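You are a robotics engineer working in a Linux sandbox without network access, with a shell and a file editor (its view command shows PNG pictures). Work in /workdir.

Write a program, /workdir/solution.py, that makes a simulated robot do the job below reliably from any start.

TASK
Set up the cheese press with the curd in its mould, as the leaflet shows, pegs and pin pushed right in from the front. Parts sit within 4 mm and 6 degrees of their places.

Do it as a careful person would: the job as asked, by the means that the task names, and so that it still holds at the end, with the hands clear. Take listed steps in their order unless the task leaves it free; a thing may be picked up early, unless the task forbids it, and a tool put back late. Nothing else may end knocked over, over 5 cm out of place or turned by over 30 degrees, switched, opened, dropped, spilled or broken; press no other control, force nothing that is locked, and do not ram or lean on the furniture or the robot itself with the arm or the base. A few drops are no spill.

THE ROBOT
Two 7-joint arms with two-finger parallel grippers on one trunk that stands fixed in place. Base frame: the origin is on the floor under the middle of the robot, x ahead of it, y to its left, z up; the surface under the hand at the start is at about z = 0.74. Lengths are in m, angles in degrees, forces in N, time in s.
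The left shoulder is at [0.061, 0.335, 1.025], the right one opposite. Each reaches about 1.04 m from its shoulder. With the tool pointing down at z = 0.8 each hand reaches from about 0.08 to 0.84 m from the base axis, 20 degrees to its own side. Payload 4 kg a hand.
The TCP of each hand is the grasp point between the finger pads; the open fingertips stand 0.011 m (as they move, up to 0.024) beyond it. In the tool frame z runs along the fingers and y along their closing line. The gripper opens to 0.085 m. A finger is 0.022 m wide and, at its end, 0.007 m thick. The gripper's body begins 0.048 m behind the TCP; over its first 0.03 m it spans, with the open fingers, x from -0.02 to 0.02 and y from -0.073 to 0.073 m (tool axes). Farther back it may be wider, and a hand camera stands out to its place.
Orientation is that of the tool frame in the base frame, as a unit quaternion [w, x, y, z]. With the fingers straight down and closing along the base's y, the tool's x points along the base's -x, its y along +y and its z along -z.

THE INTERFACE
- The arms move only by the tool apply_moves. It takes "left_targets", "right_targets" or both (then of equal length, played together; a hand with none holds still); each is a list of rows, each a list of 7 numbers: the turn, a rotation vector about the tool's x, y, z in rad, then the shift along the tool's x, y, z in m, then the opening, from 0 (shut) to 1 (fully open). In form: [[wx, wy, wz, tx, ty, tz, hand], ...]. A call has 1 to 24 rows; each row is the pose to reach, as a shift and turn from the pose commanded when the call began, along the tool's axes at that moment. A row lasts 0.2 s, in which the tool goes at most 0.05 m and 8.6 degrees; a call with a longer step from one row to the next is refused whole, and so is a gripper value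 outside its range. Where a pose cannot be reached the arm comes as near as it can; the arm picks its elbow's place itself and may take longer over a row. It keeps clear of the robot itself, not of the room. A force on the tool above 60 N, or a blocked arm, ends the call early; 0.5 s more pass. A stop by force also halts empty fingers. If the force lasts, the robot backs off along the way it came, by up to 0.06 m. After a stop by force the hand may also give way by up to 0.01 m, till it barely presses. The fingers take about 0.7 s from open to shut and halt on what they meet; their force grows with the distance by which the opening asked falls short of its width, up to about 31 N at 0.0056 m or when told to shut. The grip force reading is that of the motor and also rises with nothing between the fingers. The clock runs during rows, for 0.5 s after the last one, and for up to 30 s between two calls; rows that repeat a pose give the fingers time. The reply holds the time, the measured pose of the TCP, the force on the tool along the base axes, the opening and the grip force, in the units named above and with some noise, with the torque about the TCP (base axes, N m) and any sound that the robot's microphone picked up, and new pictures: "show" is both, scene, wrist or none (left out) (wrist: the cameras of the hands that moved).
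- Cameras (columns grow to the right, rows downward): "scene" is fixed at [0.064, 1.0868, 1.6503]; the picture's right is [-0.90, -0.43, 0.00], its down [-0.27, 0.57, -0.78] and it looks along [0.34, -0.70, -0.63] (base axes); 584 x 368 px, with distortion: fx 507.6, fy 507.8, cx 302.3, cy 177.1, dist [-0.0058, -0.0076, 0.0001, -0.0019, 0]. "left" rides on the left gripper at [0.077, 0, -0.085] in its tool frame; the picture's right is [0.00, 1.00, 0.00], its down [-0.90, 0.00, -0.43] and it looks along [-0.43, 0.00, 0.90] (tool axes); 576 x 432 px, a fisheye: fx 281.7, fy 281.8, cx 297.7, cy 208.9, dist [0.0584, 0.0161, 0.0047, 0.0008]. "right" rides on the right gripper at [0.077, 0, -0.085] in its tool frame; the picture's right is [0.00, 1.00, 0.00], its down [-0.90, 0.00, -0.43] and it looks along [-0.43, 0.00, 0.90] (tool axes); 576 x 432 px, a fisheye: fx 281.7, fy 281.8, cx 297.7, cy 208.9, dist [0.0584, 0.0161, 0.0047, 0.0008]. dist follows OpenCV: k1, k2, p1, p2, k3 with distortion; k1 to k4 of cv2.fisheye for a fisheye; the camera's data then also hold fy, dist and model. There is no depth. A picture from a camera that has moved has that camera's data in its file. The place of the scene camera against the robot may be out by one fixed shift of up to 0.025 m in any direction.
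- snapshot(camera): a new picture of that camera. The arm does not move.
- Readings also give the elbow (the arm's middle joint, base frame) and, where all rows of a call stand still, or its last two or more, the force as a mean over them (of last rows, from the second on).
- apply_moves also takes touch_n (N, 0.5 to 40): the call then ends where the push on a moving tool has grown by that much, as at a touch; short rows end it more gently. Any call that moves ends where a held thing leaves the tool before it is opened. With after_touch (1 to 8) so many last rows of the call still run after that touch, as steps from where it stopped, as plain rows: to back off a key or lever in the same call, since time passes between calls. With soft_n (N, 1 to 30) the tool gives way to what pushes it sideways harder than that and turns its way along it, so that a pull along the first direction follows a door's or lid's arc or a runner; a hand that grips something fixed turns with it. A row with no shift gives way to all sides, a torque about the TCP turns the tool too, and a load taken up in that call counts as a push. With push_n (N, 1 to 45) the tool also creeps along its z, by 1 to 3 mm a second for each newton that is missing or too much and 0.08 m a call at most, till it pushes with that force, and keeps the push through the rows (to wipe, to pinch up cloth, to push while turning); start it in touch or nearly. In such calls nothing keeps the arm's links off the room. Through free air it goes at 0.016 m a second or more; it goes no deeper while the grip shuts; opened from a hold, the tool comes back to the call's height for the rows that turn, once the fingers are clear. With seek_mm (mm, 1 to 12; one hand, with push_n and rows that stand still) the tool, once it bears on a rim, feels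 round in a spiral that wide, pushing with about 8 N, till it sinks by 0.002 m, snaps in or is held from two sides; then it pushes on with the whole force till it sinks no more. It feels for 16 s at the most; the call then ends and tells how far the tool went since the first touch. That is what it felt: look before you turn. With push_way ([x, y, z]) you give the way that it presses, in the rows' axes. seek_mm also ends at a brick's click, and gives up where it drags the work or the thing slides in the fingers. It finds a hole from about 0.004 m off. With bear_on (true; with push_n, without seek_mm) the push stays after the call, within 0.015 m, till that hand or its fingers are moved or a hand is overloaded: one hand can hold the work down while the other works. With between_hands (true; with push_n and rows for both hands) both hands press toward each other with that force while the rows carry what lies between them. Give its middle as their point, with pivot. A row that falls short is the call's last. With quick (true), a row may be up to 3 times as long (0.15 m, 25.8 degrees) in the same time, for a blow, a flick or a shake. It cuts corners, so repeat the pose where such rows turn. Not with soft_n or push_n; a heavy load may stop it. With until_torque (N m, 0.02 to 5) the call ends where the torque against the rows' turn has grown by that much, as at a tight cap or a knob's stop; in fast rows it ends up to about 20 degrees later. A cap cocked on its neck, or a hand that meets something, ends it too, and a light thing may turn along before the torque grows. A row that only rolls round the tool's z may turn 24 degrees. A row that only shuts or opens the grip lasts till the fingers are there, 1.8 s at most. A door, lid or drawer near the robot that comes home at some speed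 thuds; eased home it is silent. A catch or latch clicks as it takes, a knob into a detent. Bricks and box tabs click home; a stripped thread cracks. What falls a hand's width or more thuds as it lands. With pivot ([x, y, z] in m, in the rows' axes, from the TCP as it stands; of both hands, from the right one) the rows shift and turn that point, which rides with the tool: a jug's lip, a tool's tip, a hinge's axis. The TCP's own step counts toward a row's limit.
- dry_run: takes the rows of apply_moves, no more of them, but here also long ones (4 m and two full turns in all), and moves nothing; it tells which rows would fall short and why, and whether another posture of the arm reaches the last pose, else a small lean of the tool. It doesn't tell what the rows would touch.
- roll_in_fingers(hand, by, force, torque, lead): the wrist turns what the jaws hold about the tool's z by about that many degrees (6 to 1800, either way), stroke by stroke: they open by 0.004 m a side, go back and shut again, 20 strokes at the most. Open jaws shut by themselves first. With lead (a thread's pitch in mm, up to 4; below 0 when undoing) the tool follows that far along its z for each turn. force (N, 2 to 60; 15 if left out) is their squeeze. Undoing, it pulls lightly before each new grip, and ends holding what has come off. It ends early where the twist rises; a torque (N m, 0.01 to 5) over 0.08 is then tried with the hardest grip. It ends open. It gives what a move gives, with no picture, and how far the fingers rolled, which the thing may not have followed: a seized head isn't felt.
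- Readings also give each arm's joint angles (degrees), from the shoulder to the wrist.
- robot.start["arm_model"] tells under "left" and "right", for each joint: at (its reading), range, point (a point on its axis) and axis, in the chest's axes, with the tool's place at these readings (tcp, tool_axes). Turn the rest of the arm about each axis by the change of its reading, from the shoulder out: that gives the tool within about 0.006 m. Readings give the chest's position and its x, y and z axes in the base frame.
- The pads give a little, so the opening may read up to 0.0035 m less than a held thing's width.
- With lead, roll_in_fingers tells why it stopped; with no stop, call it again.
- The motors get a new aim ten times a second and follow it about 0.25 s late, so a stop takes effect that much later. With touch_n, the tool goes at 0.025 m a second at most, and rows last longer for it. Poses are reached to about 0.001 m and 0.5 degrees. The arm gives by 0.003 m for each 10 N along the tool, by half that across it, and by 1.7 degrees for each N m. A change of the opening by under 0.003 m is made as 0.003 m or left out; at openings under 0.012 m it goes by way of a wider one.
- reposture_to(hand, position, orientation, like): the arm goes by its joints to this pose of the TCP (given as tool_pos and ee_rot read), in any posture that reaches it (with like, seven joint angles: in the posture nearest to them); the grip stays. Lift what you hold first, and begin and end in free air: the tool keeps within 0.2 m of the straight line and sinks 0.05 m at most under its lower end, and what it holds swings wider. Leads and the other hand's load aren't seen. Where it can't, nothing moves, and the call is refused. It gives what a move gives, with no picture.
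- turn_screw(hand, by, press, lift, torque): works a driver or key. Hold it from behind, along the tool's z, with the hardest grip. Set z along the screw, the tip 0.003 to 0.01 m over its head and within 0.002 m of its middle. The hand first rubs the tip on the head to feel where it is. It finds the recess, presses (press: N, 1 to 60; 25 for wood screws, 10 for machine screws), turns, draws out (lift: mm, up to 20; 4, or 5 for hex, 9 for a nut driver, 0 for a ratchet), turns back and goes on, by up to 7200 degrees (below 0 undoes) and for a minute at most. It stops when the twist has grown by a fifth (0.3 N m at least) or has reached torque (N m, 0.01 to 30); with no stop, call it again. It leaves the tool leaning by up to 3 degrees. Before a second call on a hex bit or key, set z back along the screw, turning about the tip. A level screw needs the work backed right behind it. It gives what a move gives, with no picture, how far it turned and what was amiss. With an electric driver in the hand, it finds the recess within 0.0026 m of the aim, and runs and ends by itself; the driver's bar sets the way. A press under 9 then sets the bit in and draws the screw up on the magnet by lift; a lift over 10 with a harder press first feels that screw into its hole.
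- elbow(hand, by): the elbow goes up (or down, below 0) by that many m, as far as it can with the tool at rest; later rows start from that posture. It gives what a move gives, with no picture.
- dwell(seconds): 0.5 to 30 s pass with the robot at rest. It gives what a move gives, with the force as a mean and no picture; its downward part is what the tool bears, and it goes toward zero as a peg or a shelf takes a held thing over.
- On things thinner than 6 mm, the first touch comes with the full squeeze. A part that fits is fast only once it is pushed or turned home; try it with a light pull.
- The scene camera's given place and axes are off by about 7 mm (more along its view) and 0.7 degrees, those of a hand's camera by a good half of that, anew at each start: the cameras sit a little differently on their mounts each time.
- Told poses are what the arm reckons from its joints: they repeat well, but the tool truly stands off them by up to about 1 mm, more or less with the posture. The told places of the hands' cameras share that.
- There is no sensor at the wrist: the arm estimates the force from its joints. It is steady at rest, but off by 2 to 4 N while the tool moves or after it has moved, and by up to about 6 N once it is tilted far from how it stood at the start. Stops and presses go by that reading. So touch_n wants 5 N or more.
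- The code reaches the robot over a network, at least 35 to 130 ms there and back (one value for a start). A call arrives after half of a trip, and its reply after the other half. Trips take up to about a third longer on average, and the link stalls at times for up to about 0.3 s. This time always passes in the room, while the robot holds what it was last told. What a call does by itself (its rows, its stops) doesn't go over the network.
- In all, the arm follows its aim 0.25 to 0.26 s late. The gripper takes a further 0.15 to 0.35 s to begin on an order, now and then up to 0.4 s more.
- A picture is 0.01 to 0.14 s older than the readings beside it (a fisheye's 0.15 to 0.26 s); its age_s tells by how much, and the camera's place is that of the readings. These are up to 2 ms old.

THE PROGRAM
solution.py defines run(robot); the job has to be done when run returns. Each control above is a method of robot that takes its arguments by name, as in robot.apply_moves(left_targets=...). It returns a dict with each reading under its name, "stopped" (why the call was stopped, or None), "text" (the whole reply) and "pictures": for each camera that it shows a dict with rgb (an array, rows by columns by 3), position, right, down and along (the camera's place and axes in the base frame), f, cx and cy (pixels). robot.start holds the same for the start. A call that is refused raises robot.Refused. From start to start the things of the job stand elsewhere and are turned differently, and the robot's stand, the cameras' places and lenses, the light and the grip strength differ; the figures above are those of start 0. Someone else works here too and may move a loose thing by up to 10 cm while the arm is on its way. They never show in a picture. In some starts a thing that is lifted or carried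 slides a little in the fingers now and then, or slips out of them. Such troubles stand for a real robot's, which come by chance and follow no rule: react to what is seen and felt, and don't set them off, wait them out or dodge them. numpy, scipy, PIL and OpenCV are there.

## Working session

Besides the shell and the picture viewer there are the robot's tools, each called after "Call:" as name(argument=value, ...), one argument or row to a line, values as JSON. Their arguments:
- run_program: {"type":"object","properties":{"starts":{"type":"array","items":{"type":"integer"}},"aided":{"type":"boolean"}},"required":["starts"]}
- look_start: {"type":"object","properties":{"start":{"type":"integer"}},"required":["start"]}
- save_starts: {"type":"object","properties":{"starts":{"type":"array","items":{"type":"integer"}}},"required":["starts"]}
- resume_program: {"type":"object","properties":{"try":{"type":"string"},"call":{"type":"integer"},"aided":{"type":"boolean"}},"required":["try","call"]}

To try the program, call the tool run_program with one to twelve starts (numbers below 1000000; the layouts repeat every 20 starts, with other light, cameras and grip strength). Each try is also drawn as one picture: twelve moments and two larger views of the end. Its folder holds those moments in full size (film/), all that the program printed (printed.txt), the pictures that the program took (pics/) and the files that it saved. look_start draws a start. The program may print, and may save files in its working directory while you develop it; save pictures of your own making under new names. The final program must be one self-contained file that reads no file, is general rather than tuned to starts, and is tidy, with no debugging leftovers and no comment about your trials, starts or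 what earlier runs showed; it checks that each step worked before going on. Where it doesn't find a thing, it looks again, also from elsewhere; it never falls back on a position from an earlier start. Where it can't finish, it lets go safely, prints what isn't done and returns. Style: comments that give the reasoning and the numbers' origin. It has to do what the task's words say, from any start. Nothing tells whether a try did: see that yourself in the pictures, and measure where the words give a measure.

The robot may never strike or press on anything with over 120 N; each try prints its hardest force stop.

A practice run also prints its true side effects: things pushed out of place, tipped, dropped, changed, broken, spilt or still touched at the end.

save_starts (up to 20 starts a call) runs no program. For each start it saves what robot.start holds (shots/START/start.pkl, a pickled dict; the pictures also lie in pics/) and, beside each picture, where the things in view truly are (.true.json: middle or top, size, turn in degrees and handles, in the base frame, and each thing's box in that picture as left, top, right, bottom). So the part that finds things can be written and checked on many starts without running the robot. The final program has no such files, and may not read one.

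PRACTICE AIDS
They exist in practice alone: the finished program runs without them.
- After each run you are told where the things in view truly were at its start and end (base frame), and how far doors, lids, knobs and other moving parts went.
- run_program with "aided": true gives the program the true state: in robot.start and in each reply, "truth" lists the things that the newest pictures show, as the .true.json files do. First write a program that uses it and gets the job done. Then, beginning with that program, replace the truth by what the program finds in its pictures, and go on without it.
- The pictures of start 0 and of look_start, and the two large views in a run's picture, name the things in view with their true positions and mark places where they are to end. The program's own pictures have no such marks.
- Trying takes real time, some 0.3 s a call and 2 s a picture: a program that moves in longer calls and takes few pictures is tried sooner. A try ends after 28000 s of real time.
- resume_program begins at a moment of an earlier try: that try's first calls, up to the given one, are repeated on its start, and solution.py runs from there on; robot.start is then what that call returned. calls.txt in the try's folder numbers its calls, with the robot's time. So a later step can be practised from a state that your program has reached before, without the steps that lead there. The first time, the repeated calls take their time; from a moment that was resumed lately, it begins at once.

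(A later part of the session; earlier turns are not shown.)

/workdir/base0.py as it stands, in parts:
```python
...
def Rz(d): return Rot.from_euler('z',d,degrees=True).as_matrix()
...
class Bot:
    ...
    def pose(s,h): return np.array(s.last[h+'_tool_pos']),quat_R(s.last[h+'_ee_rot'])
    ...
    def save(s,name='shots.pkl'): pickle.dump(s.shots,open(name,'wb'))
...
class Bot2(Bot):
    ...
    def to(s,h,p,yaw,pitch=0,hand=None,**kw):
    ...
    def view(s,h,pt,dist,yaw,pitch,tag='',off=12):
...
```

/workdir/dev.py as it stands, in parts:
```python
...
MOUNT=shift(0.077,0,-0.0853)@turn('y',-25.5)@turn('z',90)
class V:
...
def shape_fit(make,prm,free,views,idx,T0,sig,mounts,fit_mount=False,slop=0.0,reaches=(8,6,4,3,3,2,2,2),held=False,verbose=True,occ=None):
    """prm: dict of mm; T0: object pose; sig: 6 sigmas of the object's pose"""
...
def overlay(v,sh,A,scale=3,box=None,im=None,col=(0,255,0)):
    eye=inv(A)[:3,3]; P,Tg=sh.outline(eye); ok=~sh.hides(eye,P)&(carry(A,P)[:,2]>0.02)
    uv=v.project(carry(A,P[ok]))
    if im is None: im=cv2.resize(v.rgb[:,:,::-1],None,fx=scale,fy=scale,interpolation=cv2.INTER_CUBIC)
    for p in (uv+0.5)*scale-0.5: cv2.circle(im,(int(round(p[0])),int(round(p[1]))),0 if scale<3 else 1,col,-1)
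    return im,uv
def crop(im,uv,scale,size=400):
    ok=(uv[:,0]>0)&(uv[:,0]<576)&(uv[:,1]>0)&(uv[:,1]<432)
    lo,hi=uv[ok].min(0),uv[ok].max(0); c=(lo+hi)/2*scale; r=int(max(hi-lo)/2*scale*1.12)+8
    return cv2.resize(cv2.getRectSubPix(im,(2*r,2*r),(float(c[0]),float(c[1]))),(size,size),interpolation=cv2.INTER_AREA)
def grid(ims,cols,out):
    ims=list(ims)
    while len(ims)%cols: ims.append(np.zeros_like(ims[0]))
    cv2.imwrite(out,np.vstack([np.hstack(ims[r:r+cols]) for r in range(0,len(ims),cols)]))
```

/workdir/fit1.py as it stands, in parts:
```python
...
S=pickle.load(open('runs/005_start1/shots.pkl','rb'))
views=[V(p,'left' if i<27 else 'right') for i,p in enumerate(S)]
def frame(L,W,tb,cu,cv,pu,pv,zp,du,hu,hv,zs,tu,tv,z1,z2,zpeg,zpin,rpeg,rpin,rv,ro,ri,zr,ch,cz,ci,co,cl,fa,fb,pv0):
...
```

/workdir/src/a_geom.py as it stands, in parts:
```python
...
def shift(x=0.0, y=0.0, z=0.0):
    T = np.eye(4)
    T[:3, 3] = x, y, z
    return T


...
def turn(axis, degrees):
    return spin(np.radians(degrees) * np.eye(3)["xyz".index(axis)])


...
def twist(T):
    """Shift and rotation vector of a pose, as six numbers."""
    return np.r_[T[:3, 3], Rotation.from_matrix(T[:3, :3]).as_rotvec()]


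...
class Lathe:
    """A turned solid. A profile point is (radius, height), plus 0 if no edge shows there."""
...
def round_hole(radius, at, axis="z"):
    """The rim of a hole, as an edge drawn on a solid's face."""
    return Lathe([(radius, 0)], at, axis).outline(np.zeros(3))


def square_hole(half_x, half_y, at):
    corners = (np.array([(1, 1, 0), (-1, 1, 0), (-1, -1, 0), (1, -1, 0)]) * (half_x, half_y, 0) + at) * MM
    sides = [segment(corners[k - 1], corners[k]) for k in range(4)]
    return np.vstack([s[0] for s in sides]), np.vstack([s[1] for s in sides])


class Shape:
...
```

View /workdir/tmp/a.png

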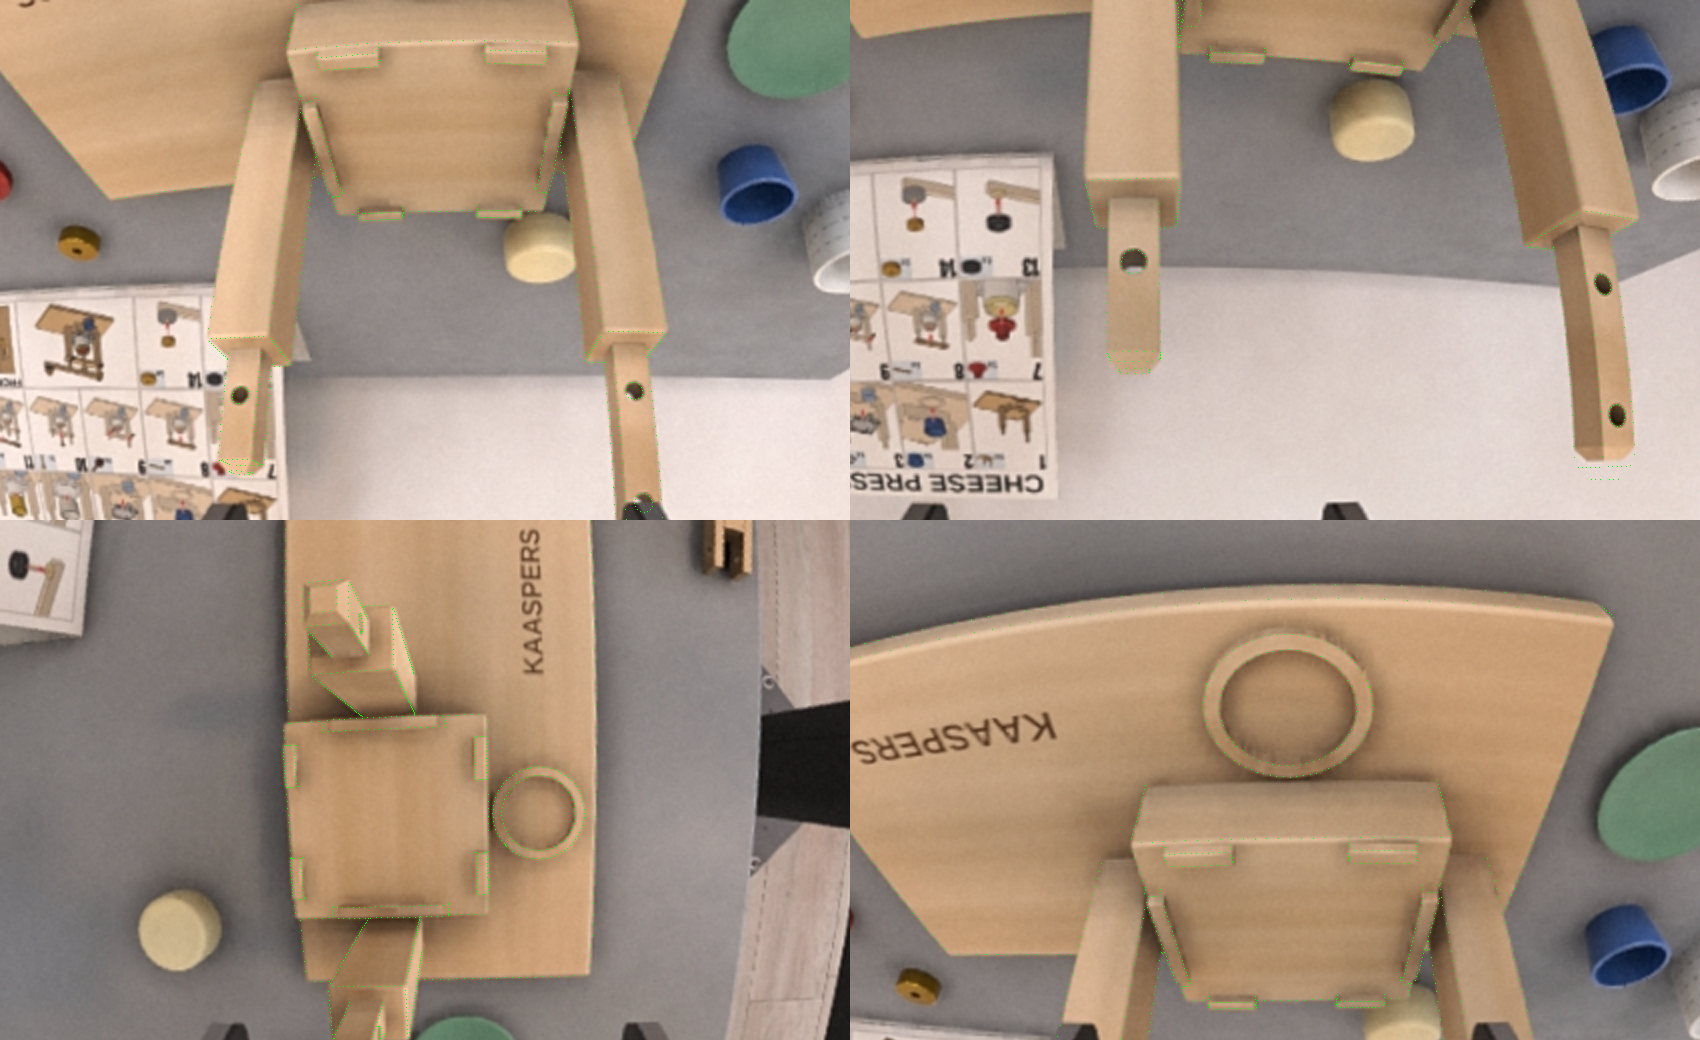

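```bash
cd /workdir; cat > fit2.py <<'E'
from fit1 import *
p,T,mounts,sl=pickle.load(open('tmp/frame.pkl','rb'))
for k in('tb','zp','zs','z2','zpeg','zpin','zr','cz'): p[k]+=4.6
T[2,3]=0.74; sig=[2e-3,2e-3,0,0,0,0.02]; idx=list(range(16))
p,T,sl=shape_fit(frame,p,list(p),views,idx,T,sig,mounts,True,3e-4,(3,3,2,2,2,2))
print(np.round(twist(inv(MOUNT)@mounts['left'])*1000,2))
tr={}
for t in pickle.load(open('runs/005_start1/truth.pkl','rb')): tr.setdefault(t['name'],t)
def at(n,dy=0): return shift(*tr[n]['centre'][:2],0.74)@turn('z',tr[n]['yaw']+dy)
rs=[3e-3,3e-3,0,0,0,0]; rs2=[3e-3,3e-3,0,0,0,0.03]
ims=[]
def go(make,prm,idx,T0,sig,fixed=(),fm=False,show=None):
    print(make.__name__,end=' ')
    q,T,sl=shape_fit(make,prm,[],views,idx,T0,sig,mounts,fm,3e-4,(10,8,6,5),verbose=False)
    q,T,sl=shape_fit(make,prm,[k for k in prm if k not in fixed],views,idx,T,sig,mounts,fm,3e-4,(6,5,4,4,3,3,2,2,2))
    for i in (show or idx[-1:]):
        im,uv=overlay(views[i],make(**q),inv(views[i].tool@sl[i]@mounts[views[i].hand])@T,4); ims.append(crop(im,uv,4))
    return q,T
def pot(rb,rt,ri,h,rf,zf): return Shape([Lathe([(0,0),(rb,0),(rt,h),(ri,h),(rf,zf),(0,zf)])])
def curd(rb,r,rt,h,h1,h0): return Shape([Lathe([(0,0),(rb,0,0),(r,h0,0),(r,h1,0),(rt,h),(0,h)])])
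def pan(a,h,t,f,sl,sw,sh,st,su,sr,sz):
    so=[Box((-a,a),(-a,a),(0,f)),Box((-a,-a+t),(-a,a),(f,h),False),Box((a-t,a),(-a,a),(f,h),False),Box((-a,a),(a-t,a),(f,h),False)]
    for s in(-1,1):
        so+=[Box((s*(sw-st),s*a),(-a,-a+t),(f,h),False),Box((s*(sw-st),s*sw),(-a-sl,-a),(0,sh))]
        for u in(-1,1): so+=[Lathe([(sr,f,0),(sr,sz),(0,sz)],at=(s*su,u*su,0))]
    return Shape(so)
go(pot,dict(rb=32,rt=34,ri=31,h=58,rf=29,zf=3),[0,1,2,3,16],at('mould liner'),rs,['h'])
go(pot,dict(rb=36,rt=38,ri=35,h=50,rf=33,zf=3),[2,5,9,13,19,20],at('cheese mould'),rs,['h'],show=[19,20])
go(pot,dict(rb=22,rt=26,ri=23.5,h=31,rf=20,zf=3),[21,22,23,24],shift(0.599,0.234,0.74),rs,['h'],show=[22])
go(curd,dict(rb=24,r=27,rt=24,h=34,h1=30,h0=4),[2,4,14,25,26],at('curd round'),rs,['h'])
go(pan,dict(a=49,h=16,t=2.5,f=3,sl=29,sw=9,sh=9,st=2,su=30,sr=3,sz=9),[17,18],at('drip pan')@shift(0,0.0145,0),rs2,['h'],show=[17,18])
def follower(r,h1,rb,ri,h,zf): return Shape([Lathe([(0,0),(r,0),(r,h1),(rb,h1,0),(rb,h),(ri,h),(ri,zf),(0,zf)])])
def bar(l,w,h,du,su,sv,r): return Shape([Box((-l,l),(-w,w),(0,h))],[round_hole(r,(0,0,h)),square_hole(su,sv,(du,0,h)),square_hole(su,sv,(-du,0,h))])
def peg(hl,hw,r,sl,tl,rt): return Shape([Box((-hl,0),(-hw,hw),(0,2*hw)),Lathe([(r,0,0),(r,sl-tl,0),(rt,sl),(0,sl)],at=(0,0,hw),axis='x')])
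def plunger(rh,hh,r,h,c): return Shape([Lathe([(0,0),(rh,0),(rh,hh),(r,hh,0),(r,h-c,0),(r-c*0.6,h),(0,h)])])
def weight(r,h,ri): return Shape([Lathe([(ri,0,0),(r,0),(r,h),(ri,h),(ri,0,0)])])
def lever(x0,x1,w,h,f0,f1,fw,fh,rp,xs,rd,zd,rsp,zt,hz):
    so=[Box((x0,x1),(-w,w),(0,h)),Box((f0,f1),(w,fw),(0,fh)),Box((f0,f1),(-w,-fw),(0,fh)),Lathe([(0,h),(rd,h),(rd,zd),(rsp,zd,0),(rsp,zt-4,0),(1.5,zt),(0,zt)],at=(xs,0,0))]
    return Shape(so,[round_hole(rp,(0,y,hz),'y') for y in(-fw,-w,w,fw)])
# right camera: first the mount from the frame, seen from afar
idr=[29,30,31,32,33,27,28,39]
_,_,_=shape_fit(frame,p,[],views,idr,T,[0]*6,mounts,True,3e-4,(12,10,8,6,4,3,2,2))
print(np.round(twist(inv(MOUNT)@mounts['right'])*1000,2))
go(follower,dict(r=28,h1=7,rb=13,ri=10,h=34,zf=24),[27,28,32,45],at('mould follower'),rs,['h'],show=[27,28])
go(bar,dict(l=97,w=17,h=16,du=75,su=8,sv=8,r=9),[29,30,31],at('guide bar'),rs2,['h'],show=[29])
go(peg,dict(hl=20,hw=7,r=3,sl=36,tl=4,rt=1.5),[31,32,29],at('locking peg',90)@shift(-0.008,0,0),rs2,show=[31])
go(peg,dict(hl=20,hw=7,r=2.7,sl=39,tl=4,rt=1.5),[41,42,33,34],at('pivot pin',90)@shift(-0.0095,0,0),rs2,show=[41])
go(plunger,dict(rh=15,hh=12,r=8,h=82,c=1.5),[35,36,44,42,45],at('plunger'),rs,['h'],show=[36])
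go(weight,dict(r=24,h=16,ri=4),[43,44,42],at('large press weight'),rs,['h'],show=[44])
go(weight,dict(r=17,h=14,ri=4),[45,46,28],at('small press weight'),rs,['h'],show=[46])
go(lever,dict(x0=15,x1=292,w=8,h=20,f0=-13,f1=42,fw=15,fh=20,rp=3.5,xs=275,rd=15,zd=23,rsp=3,zt=64,hz=10),[37,38,39,40],shift(0.342,-0.235,0.74)@turn('z',-91)@shift(-0.1395,0,0),rs2,['zt'],show=[37,38,39,40])
grid(ims,5,'tmp/a.png')
pickle.dump((p,T,mounts,sl),open('tmp/frame2.pkl','wb'))
E
python3 fit2.py
```

```text
rms 0.24 wmean 0.62 n 13008 pose [0.5358 0.0163 0.74  ] -88.89
   {'L': 164.17, 'W': 96.91, 'tb': 17.51, 'cu': -54.86, 'cv': 32.54, 'pv0': 32.5, 'pu': 57.4, 'pv': 57.79, 'zp': 51.85, 'du': 74.87, 'hu': 12.68, 'hv': 16.12, 'zs': 158.43, 'tu': 6.95, 'tv': 6.92, 'z1': 234.61, 'z2': 207.4, 'zpeg': 178.56, 'zpin': 220.72, 'rpeg': 3.43, 'rpin': 3.43, 'rv': -58.96, 'ro': 28.8, 'ri': 23.34, 'zr': 23.64, 'ch': 4.06, 'cz': 57.14, 'ci': 50.38, 'co': 56.95, 'cl': 33.15, 'fa': 20.55, 'fb': 44.38}
[ 2.8   0.94 -4.31  3.55 -0.68  4.6 ]
pot rms 0.28 wmean 0.55 n 629 pose [0.398  0.3075 0.74  ] -48.0
   {'rb': 30.28, 'rt': 33.68, 'ri': 30.78, 'rf': 28.66, 'zf': 2.35}
pot rms 0.32 wmean 0.46 n 1296 pose [0.6684 0.3815 0.74  ] -143.0
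   {'rb': 34.81, 'rt': 37.33, 'ri': 34.32, 'rf': 31.27, 'zf': 4.67}
pot rms 0.26 wmean 0.56 n 619 pose [0.5982 0.2336 0.74  ] -0.0
   {'rb': 21.51, 'rt': 25.44, 'ri': 22.58, 'rf': 19.39, 'zf': 3.71}
curd rms 0.31 wmean 0.52 n 427 pose [0.7189 0.1456 0.74  ] 126.0
   {'rb': 24.0, 'r': 26.08, 'rt': 25.15, 'h1': 28.19, 'h0': 4.0}
pan rms 0.25 wmean 0.56 n 877 pose [0.5131 0.4936 0.74  ] -127.36
   {'a': 48.41, 't': 2.85, 'f': 3.32, 'sl': 28.33, 'sw': 8.69, 'sh': 8.91, 'st': 1.89, 'su': 29.19, 'sr': 1.55, 'sz': 9.34}
rms 0.39 wmean 0.32 n 618 pose [0.5358 0.0163 0.74  ] -88.89
   {}
[-1.39  0.3  -4.03 -9.04  4.69 -2.7 ]
follower rms 0.27 wmean 0.49 n 673 pose [ 0.6039 -0.2461  0.74  ] -95.0
   {'r': 27.53, 'h1': 5.75, 'rb': 13.02, 'ri': 10.85, 'zf': 23.96}
bar rms 0.22 wmean 0.72 n 489 pose [ 0.4451 -0.2757  0.74  ] 92.16
   {'l': 95.2, 'w': 16.82, 'du': 73.83, 'su': 7.63, 'sv': 7.34, 'r': 8.38}
peg rms 0.23 wmean 0.66 n 248 pose [ 0.5098 -0.2104  0.74  ] -13.33
   {'hl': 19.18, 'hw': 6.7, 'r': 2.76, 'sl': 36.21, 'tl': 2.23, 'rt': 0.73}
peg rms 0.31 wmean 0.50 n 343 pose [ 0.5335 -0.3459  0.74  ] 0.75
   {'hl': 19.78, 'hw': 6.43, 'r': 2.05, 'sl': 37.53, 'tl': 2.48, 'rt': 1.15}
plunger rms 0.27 wmean 0.50 n 352 pose [ 0.6655 -0.3482  0.74  ] -56.0
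   {'rh': 14.95, 'hh': 11.7, 'r': 7.8, 'c': 2.3}
weight rms 0.32 wmean 0.46 n 297 pose [ 0.5534 -0.4079  0.74  ] 25.0
   {'r': 23.01, 'ri': 4.06}
weight rms 0.33 wmean 0.48 n 229 pose [ 0.6985 -0.2151  0.74  ] -124.0
   {'r': 16.08, 'ri': 4.03}
lever rms 0.24 wmean 0.40 n 874 pose [ 0.3429 -0.0961  0.74  ] -90.52
   {'x0': 15.26, 'x1': 293.78, 'w': 7.41, 'h': 18.47, 'f0': -12.75, 'f1': 41.36, 'fw': 13.38, 'fh': 18.87, 'rp': 3.44, 'xs': 275.18, 'rd': 14.87, 'zd': 22.67, 'rsp': 0.17, 'hz': 9.87}
```

View /workdir/tmp/a.png

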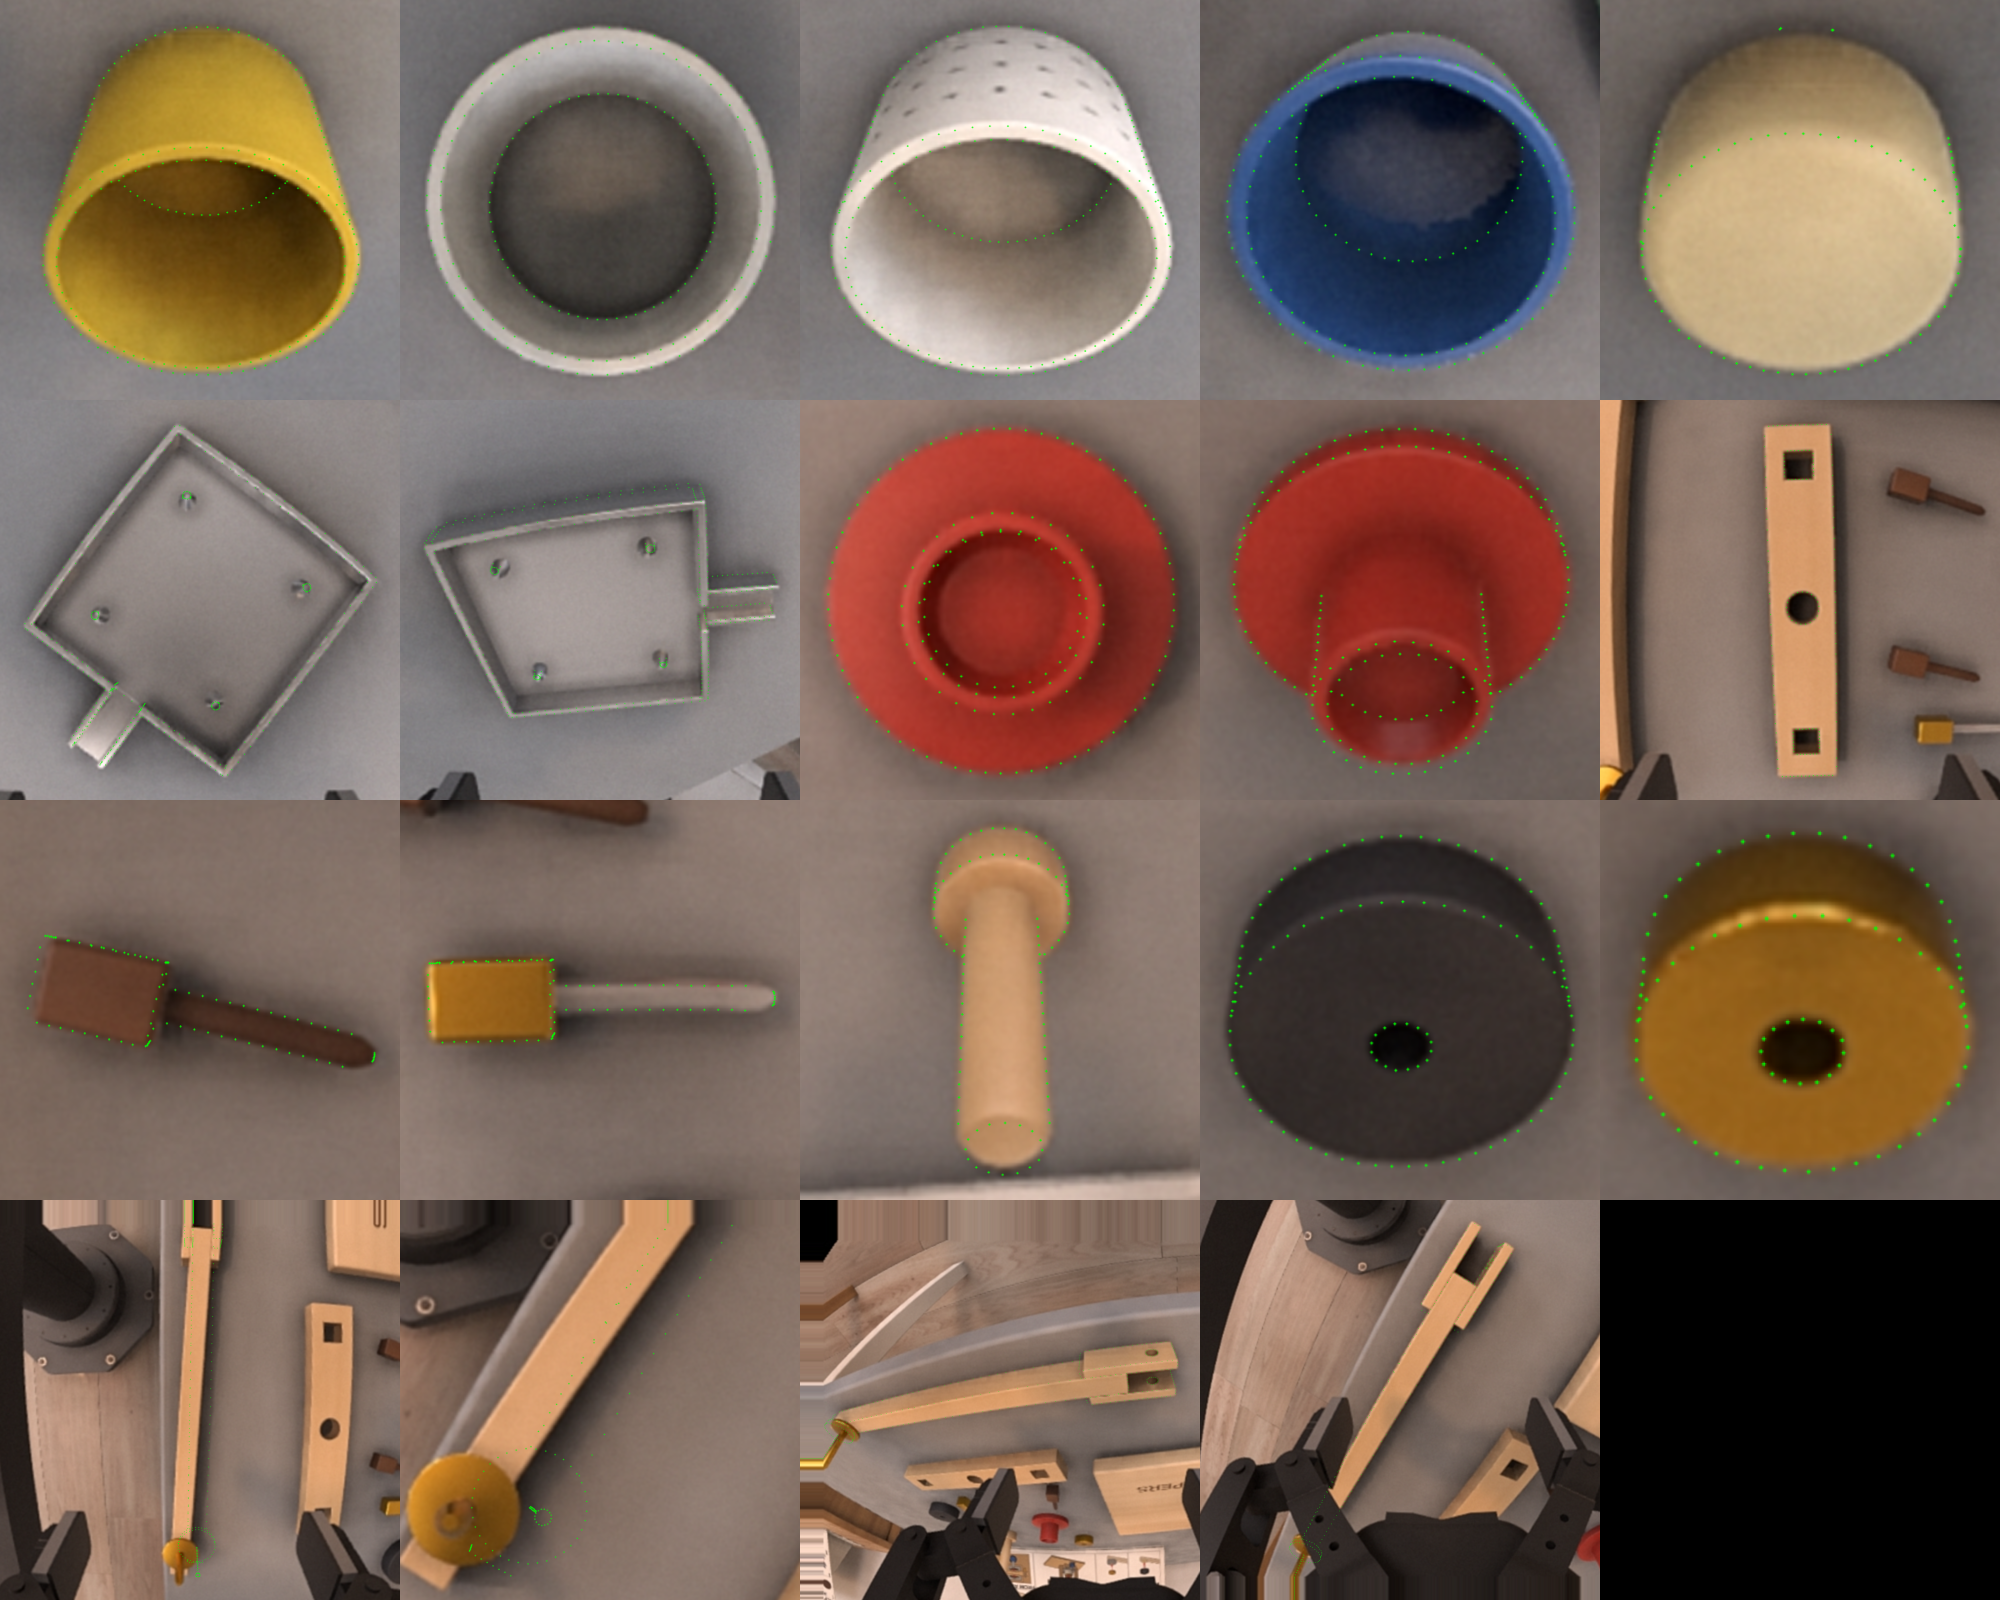

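```bash
cd /workdir; cat > fit3.py <<'E'
from fit1 import *
p,T,mounts,sl=pickle.load(open('tmp/frame2.pkl','rb'))
def fingers(y0,t,hx,z1,z0,px,pz,pw):
    return Shape([Box((-hx,hx),(s*y0,s*(y0+t)),(z0,z1)) for s in(-1,1)]+[Box((px-5,px),(-pw,pw),(pz-10,pz))])
prm=dict(y0=42.6,t=7,hx=11,z1=11,z0=-26.5,px=30,pz=-64,pw=9)
med=np.median([S[i]['rgb'] for i in(9,10,19,20,25,26,16,17,18)],axis=0).astype(np.uint8)
v=V({**S[9],'rgb':med},'left')
im,uv=overlay(v,fingers(**prm),inv(mounts['left']),4)
im=im[4*235:,4*130:4*470].astype(float); im=(255*(im/255)**0.55).astype(np.uint8)
cv2.imwrite('tmp/a.png',im)
E
python3 fit3.py
```

```text
(no output)
```

View /workdir/tmp/a.png

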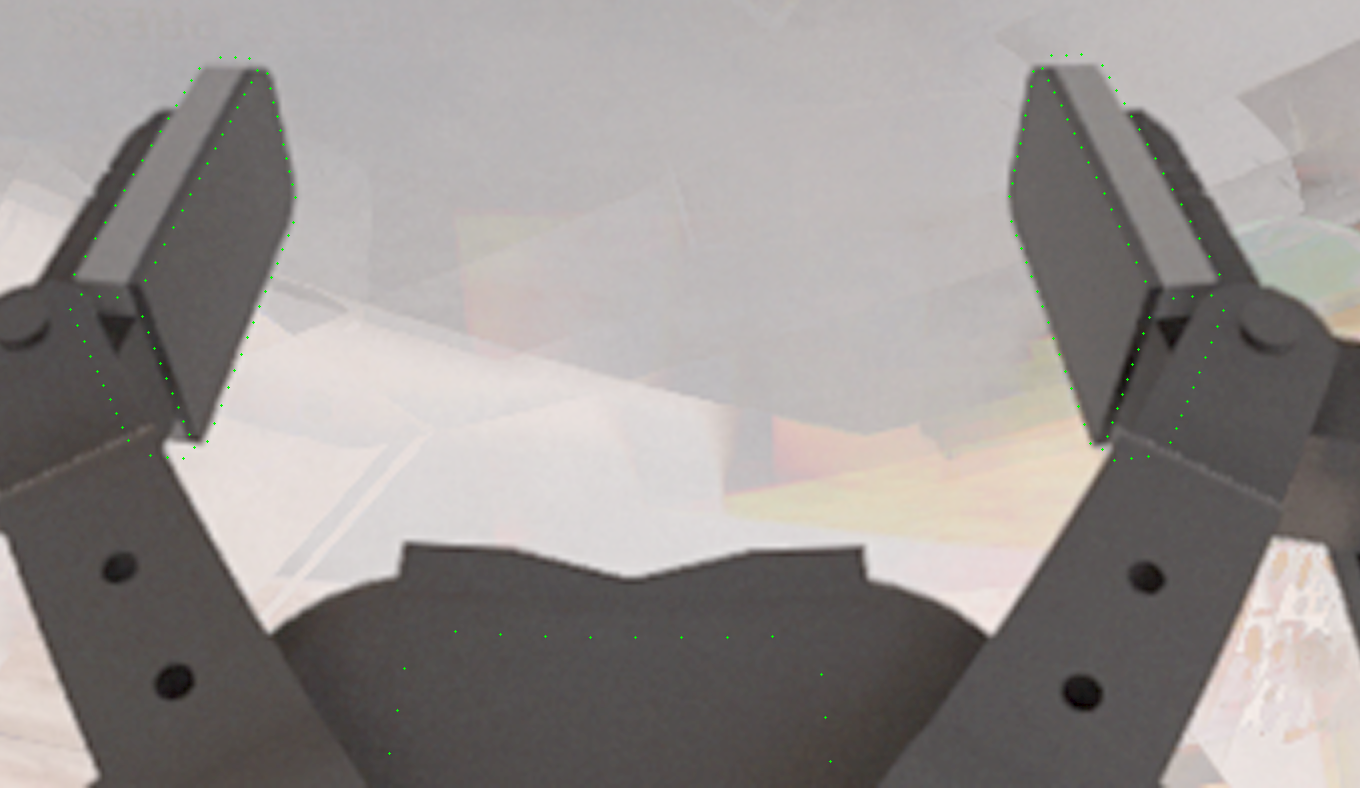

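```bash
cd /workdir; cat base0.py > solution.py; cat >> solution.py <<'E'
def run(robot):
    b=Bot2(robot)
    T={t['name']:np.array(t['centre']) for t in robot.start['truth']}
    pickle.dump(robot.start['truth'],open('truth.pkl','wb'))
    F=T['cheese press frame'].copy(); F[2]=0
    def f(u,v,z): return F+Rz(1)@np.array([v,-u,z])
    L,R='left','right'
    def snap(h,tag):
        r=robot.snapshot(camera=h); b.last=r; pic=r['pictures'][h]; pic['tag']=tag; pic['hand']=h; pic['read']={k:v for k,v in r.items() if k not in('pictures',)}; b.shots.append(pic)
    b.snap=snap
    b.to(R,[0.35,-0.55,1.12],-40)
    for y,p in((0,0),(90,0),(180,-20),(270,0),(270,20),(90,-25),(0,25)):
        b.view(L,f(-0.03,0,0.80),0.34,y,p,'frame')
    b.to(L,[0.35,0.55,1.12],40)
    for y,p in((0,0),(-90,0),(-180,-20),(-270,0),(-270,20),(-90,-25),(0,25)):
        b.view(R,f(0,0,0.80),0.34,y,p,'frame')
    b.to(R,[0.45,-0.15,1.1],-30)
    things=[t for t in robot.start['truth'] if t['centre'][1]<-0.03 and t['name']not in('leaflet','small press weight')]
    for t in things:
        p=np.array(t['centre']); n=t['name']
        d=0.2 if n in('guide bar',) else 0.125
        if n=='plunger': d=0.16
        b.to(R,[p[0]-0.03,min(p[1],-0.1),1.02],-60,0)
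        if n=='press lever':
            q=p+[-0.013,-0.125,0]
            b.view(R,q,0.17,-60,-10,n); b.view(R,q,0.17,-170,-50,n)
        else:
            b.view(R,p,d,-90,-10,n)
            b.view(R,p,d+0.04,-170,-60,n) if n!='guide bar' else b.view(R,p,d,-20,10,n)
        p1,_=b.pose(R); b.to(R,[p1[0],p1[1],1.02],*b.yp[R])
    b.to(R,[0.42,-0.2,1.02],0)
    b.to(L,[0.42,0.2,1.1],90,-80)
    for yaw,hand in((0,1),(0,0),(-90,0),(-90,1),(-270,1)):
        b.to(R,[0.42,-0.2,1.02],yaw,hand=hand); robot.dwell(seconds=1); b.snap(L,f'hand {yaw} {hand}'); 
        if yaw==-90: b.snap(R,f'fingers {hand}')
    b.to(L,[0.42,0.3,1.1],90,0)
    for h,p,y in((R,[0.5,-0.5],-90),(L,[0.38,0.6],90)):
        b.to(h,p+[1.0],y,hand=0); b.to(h,p+[0.775],y)
        for i in range(2):
            r=robot.apply_moves(**{h+'_targets':[[0,0,0,0,0,0.002*k,0] for k in range(1,13)]},touch_n=6); print(r['text'] if h==R and i==0 else ''); b.last=r
            print(h,r['stopped'],r[h+'_tool_pos'],r[h+'_force']); r=robot.dwell(seconds=1); b.last=r; print(r[h+'_tool_pos'],r[h+'_force'],r[h+'_grip_width'])
            b.to(h,p+[0.775],y)
        b.to(h,p+[0.9],y)
    print(robot.dry_run(left_targets=[[0,0,0,0,0,-0.1,1],[0,0,0,0,0,-0.9,1]]))
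    print(robot.dry_run(left_targets=[[0,0,0,0,0,-0.1,1]]))
    b.save()
E
```

```text
(no output)
```

Call:
run_program(
  starts=[0],
  aided=true,
)

```text
start 0: the program crashed; ended at 4 s after 3 calls; force stops 0; side effects: none; picture: runs/006_start0/film.png
truly, at the start (base frame, m): cheese press frame middle [0.475, 0.019, 0.858], turned -89.0 degrees; whey cup middle [0.323, 0.235, 0.755], turned 8.0 degrees; drip pan middle [0.35, 0.38, 0.748], turned -86.0 degrees; cheese mould middle [0.621, 0.49, 0.765], turned -99.0 degrees; mould liner middle [0.58, 0.265, 0.769], turned 130.0 degrees; curd round middle [0.461, 0.533, 0.757], turned -132.0 degrees; mould follower middle [0.557, -0.198, 0.757], turned -173.0 degrees; guide bar middle [0.361, -0.341, 0.748], turned 98.0 degrees; locking peg middle [0.424, -0.178, 0.747], turned -97.0 degrees; locking peg middle [0.456, -0.222, 0.747], turned -68.0 degrees; plunger middle [0.577, -0.267, 0.781], turned -113.0 degrees; press lever middle [0.32, -0.039, 0.772], turned -96.0 degrees; pivot pin middle [0.51, -0.332, 0.747], turned -120.0 degrees; large press weight middle [0.595, -0.353, 0.748], turned 118.0 degrees; small press weight middle [0.658, -0.125, 0.747], turned -50.0 degrees; curd saucer middle [0.47, 0.305, 0.744], turned -90.0 degrees
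truly, at the end (base frame, m): cheese press frame middle [0.475, 0.019, 0.858], turned -89.0 degrees; whey cup middle [0.323, 0.235, 0.755], turned 8.0 degrees; drip pan middle [0.35, 0.38, 0.748], turned -86.0 degrees; cheese mould middle [0.621, 0.49, 0.765], turned -99.0 degrees; mould liner middle [0.58, 0.265, 0.769], turned 130.0 degrees; curd round middle [0.461, 0.533, 0.757], turned -132.0 degrees; mould follower middle [0.557, -0.198, 0.757], turned -173.0 degrees; guide bar middle [0.361, -0.341, 0.748], turned 98.0 degrees; locking peg middle [0.424, -0.178, 0.747], turned -97.0 degrees; locking peg middle [0.456, -0.222, 0.747], turned -68.0 degrees; plunger middle [0.577, -0.267, 0.781], turned -113.0 degrees; press lever middle [0.32, -0.039, 0.772], turned -96.0 degrees; pivot pin middle [0.51, -0.332, 0.747], turned -120.0 degrees; large press weight middle [0.595, -0.353, 0.748], turned 118.0 degrees; small press weight middle [0.658, -0.125, 0.747], turned -50.0 degrees; curd saucer middle [0.47, 0.305, 0.744], turned -90.0 degrees
Traceback (most recent call last):
  File "solution.py", line 74, in run
    b.view(L,f(-0.03,0,0.80),0.34,y,p,'frame')
    ~~~~~~^^^^^^^^^^^^^^^^^^^^^^^^^^^^^^^^^^^^
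  File "solution.py", line 61, in view
    s.to(h,p,yaw,pitch); s.snap(h,tag)
    ~~~~^^^^^^^^^^^^^^^
  File "solution.py", line 40, in to
    p=np.array(p,float); pa,_=s.pose(h); a=s.yp[h]; b=np.array([yaw,pitch],float)
                              ~~~~~~^^^
  File "solution.py", line 13, in pose
    def pose(s,h): return np.array(s.last[h+'_tool_pos']),quat_R(s.last[h+'_ee_rot'])
                                   ~~~~~~^^^^^^^^^^^^^^^
KeyError: 'left_tool_pos'
```

```bash
cd /workdir; python3 - <<'E'
t=open('solution.py').read()
t=t.replace("r=robot.snapshot(camera=h); b.last=r; pic","b.last=robot.dwell(seconds=0.5); r=robot.snapshot(camera=h); pic").replace("pic['read']={k:v for k,v in r.items() if k not in('pictures',)}","pic['read']=b.last")
open('solution.py','w').write(t)
E
```

```text
(no output)
```

Call:
run_program(
  starts=[0],
  aided=true,
)

```text
start 0: the program ran to its end; ended at 221 s after 139 calls; force stops 0; side effects: none; picture: runs/007_start0/film.png
truly, at the start (base frame, m): cheese press frame middle [0.475, 0.019, 0.858], turned -89.0 degrees; whey cup middle [0.323, 0.235, 0.755], turned 8.0 degrees; drip pan middle [0.35, 0.38, 0.748], turned -86.0 degrees; cheese mould middle [0.621, 0.49, 0.765], turned -99.0 degrees; mould liner middle [0.58, 0.265, 0.769], turned 130.0 degrees; curd round middle [0.461, 0.533, 0.757], turned -132.0 degrees; mould follower middle [0.557, -0.198, 0.757], turned -173.0 degrees; guide bar middle [0.361, -0.341, 0.748], turned 98.0 degrees; locking peg middle [0.424, -0.178, 0.747], turned -97.0 degrees; locking peg middle [0.456, -0.222, 0.747], turned -68.0 degrees; plunger middle [0.577, -0.267, 0.781], turned -113.0 degrees; press lever middle [0.32, -0.039, 0.772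], turned -96.0 degrees; pivot pin middle [0.51, -0.332, 0.747], turned -120.0 degrees; large press weight middle [0.595, -0.353, 0.748], turned 118.0 degrees; small press weight middle [0.658, -0.125, 0.747], turned -50.0 degrees; curd saucer middle [0.47, 0.305, 0.744], turned -90.0 degrees
truly, at the end (base frame, m): cheese press frame middle [0.475, 0.019, 0.858], turned -89.0 degrees; whey cup middle [0.323, 0.235, 0.755], turned 8.0 degrees; drip pan middle [0.35, 0.38, 0.748], turned -86.0 degrees; cheese mould middle [0.621, 0.49, 0.765], turned -99.0 degrees; mould liner middle [0.58, 0.265, 0.769], turned 130.0 degrees; curd round middle [0.461, 0.533, 0.757], turned -132.0 degrees; mould follower middle [0.557, -0.198, 0.757], turned -173.0 degrees; guide bar middle [0.361, -0.341, 0.748], turned 98.0 degrees; locking peg middle [0.424, -0.178, 0.747], turned -97.0 degrees; locking peg middle [0.456, -0.222, 0.747], turned -68.0 degrees; plunger middle [0.577, -0.267, 0.781], turned -113.0 degrees; press lever middle [0.32, -0.039, 0.772], turned -96.0 degrees; pivot pin middle [0.51, -0.332, 0.747], turned -120.0 degrees; large press weight middle [0.595, -0.353, 0.748], turned 118.0 degrees; curd saucer middle [0.47, 0.305, 0.744], turned -90.0 degrees; leaflet middle [0.804, -0.187, 0.873], turned -92.0 degrees
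.086, 0.086, 0.009], 'yaw': -90.0, 'tilt': 0, 'foot_top_z': [0.74, 0.749]}], 'pictures': {}}
{'stopped': None, 'text': 'every row is in reach', 'every row is in reach': '', 'truth': [{'name': 'cheese press frame', 'centre': [0.475, 0.019, 0.858], 'size': [0.33, 0.195, 0.236], 'yaw': -89.0, 'tilt': 0, 'foot_top_z': [0.74, 0.976]}, {'name': 'whey cup', 'centre': [0.323, 0.235, 0.755], 'size': [0.052, 0.052, 0.031], 'yaw': 8.0, 'tilt': 0, 'foot_top_z': [0.74, 0.771]}, {'name': 'drip pan', 'centre': [0.35, 0.38, 0.748], 'size': [0.098, 0.127, 0.016], 'yaw': -86.0, 'tilt': 0, 'foot_top_z': [0.74, 0.756]}, {'name': 'cheese mould', 'centre': [0.621, 0.49, 0.765], 'size': [0.076, 0.076, 0.05], 'yaw': -99.0, 'tilt': 0, 'foot_top_z': [0.74, 0.79]}, {'name': 'mould liner', 'centre': [0.58, 0.265, 0.769], 'size': [0.068, 0.068, 0.058], 'yaw': 130.0, 'tilt': 0, 'foot_top_z': [0.74, 0.798]}, {'name': 'curd round', 'centre': [0.461, 0.533, 0.757], 'size': [0.054, 0.054, 0.034], 'yaw': -132.0, 'tilt': 0, 'foot_top_z': [0.74, 0.774]}, {'name': 'mould follower', 'centre': [0.557, -0.198, 0.757], 'size': [0.056, 0.056, 0.034], 'yaw': -173.0, 'tilt': 0, 'foot_top_z': [0.74, 0.774]}, {'name': 'guide bar', 'centre': [0.361, -0.341, 0.748], 'size': [0.194, 0.034, 0.016], 'yaw': 98.0, 'tilt': 0, 'foot_top_z': [0.74, 0.756]}, {'name': 'locking peg', 'centre': [0.424, -0.178, 0.747], 'size': [0.014, 0.014, 0.056], 'yaw': -97.0, 'tilt': 90, 'foot_top_z': [0.74, 0.754]}, {'name': 'locking peg', 'centre': [0.456, -0.222, 0.747], 'size': [0.014, 0.014, 0.056], 'yaw': -68.0, 'tilt': 90, 'foot_top_z': [0.74, 0.754]}, {'name': 'plunger', 'centre': [0.577, -0.267, 0.781], 'size': [0.03, 0.03, 0.082], 'yaw': -113.0, 'tilt': 180, 'foot_top_z': [0.74, 0.822]}, {'name': 'press lever', 'centre': [0.32, -0.039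, 0.772], 'size': [0.305, 0.03, 0.064], 'yaw': -96.0, 'tilt': 0, 'foot_top_z': [0.74, 0.804]}, {'name': 'pivot pin', 'centre': [0.51, -0.332, 0.747], 'size': [0.014, 0.014, 0.059], 'yaw': -120.0, 'tilt': 90, 'foot_top_z': [0.74, 0.754]}, {'name': 'large press weight', 'centre': [0.595, -0.353, 0.748], 'size': [0.048, 0.048, 0.016], 'yaw': 118.0, 'tilt': 0, 'foot_top_z': [0.74, 0.756]}, {'name': 'small press weight', 'centre': [0.658, -0.125, 0.747], 'size': [0.034, 0.034, 0.014], 'yaw': -50.0, 'tilt': 0, 'foot_top_z': [0.74, 0.754]}, {'name': 'curd saucer', 'centre': [0.47, 0.305, 0.744], 'size': [0.086, 0.086, 0.009], 'yaw': -90.0, 'tilt': 0, 'foot_top_z': [0.74, 0.749]}], 'pictures': {}}
```

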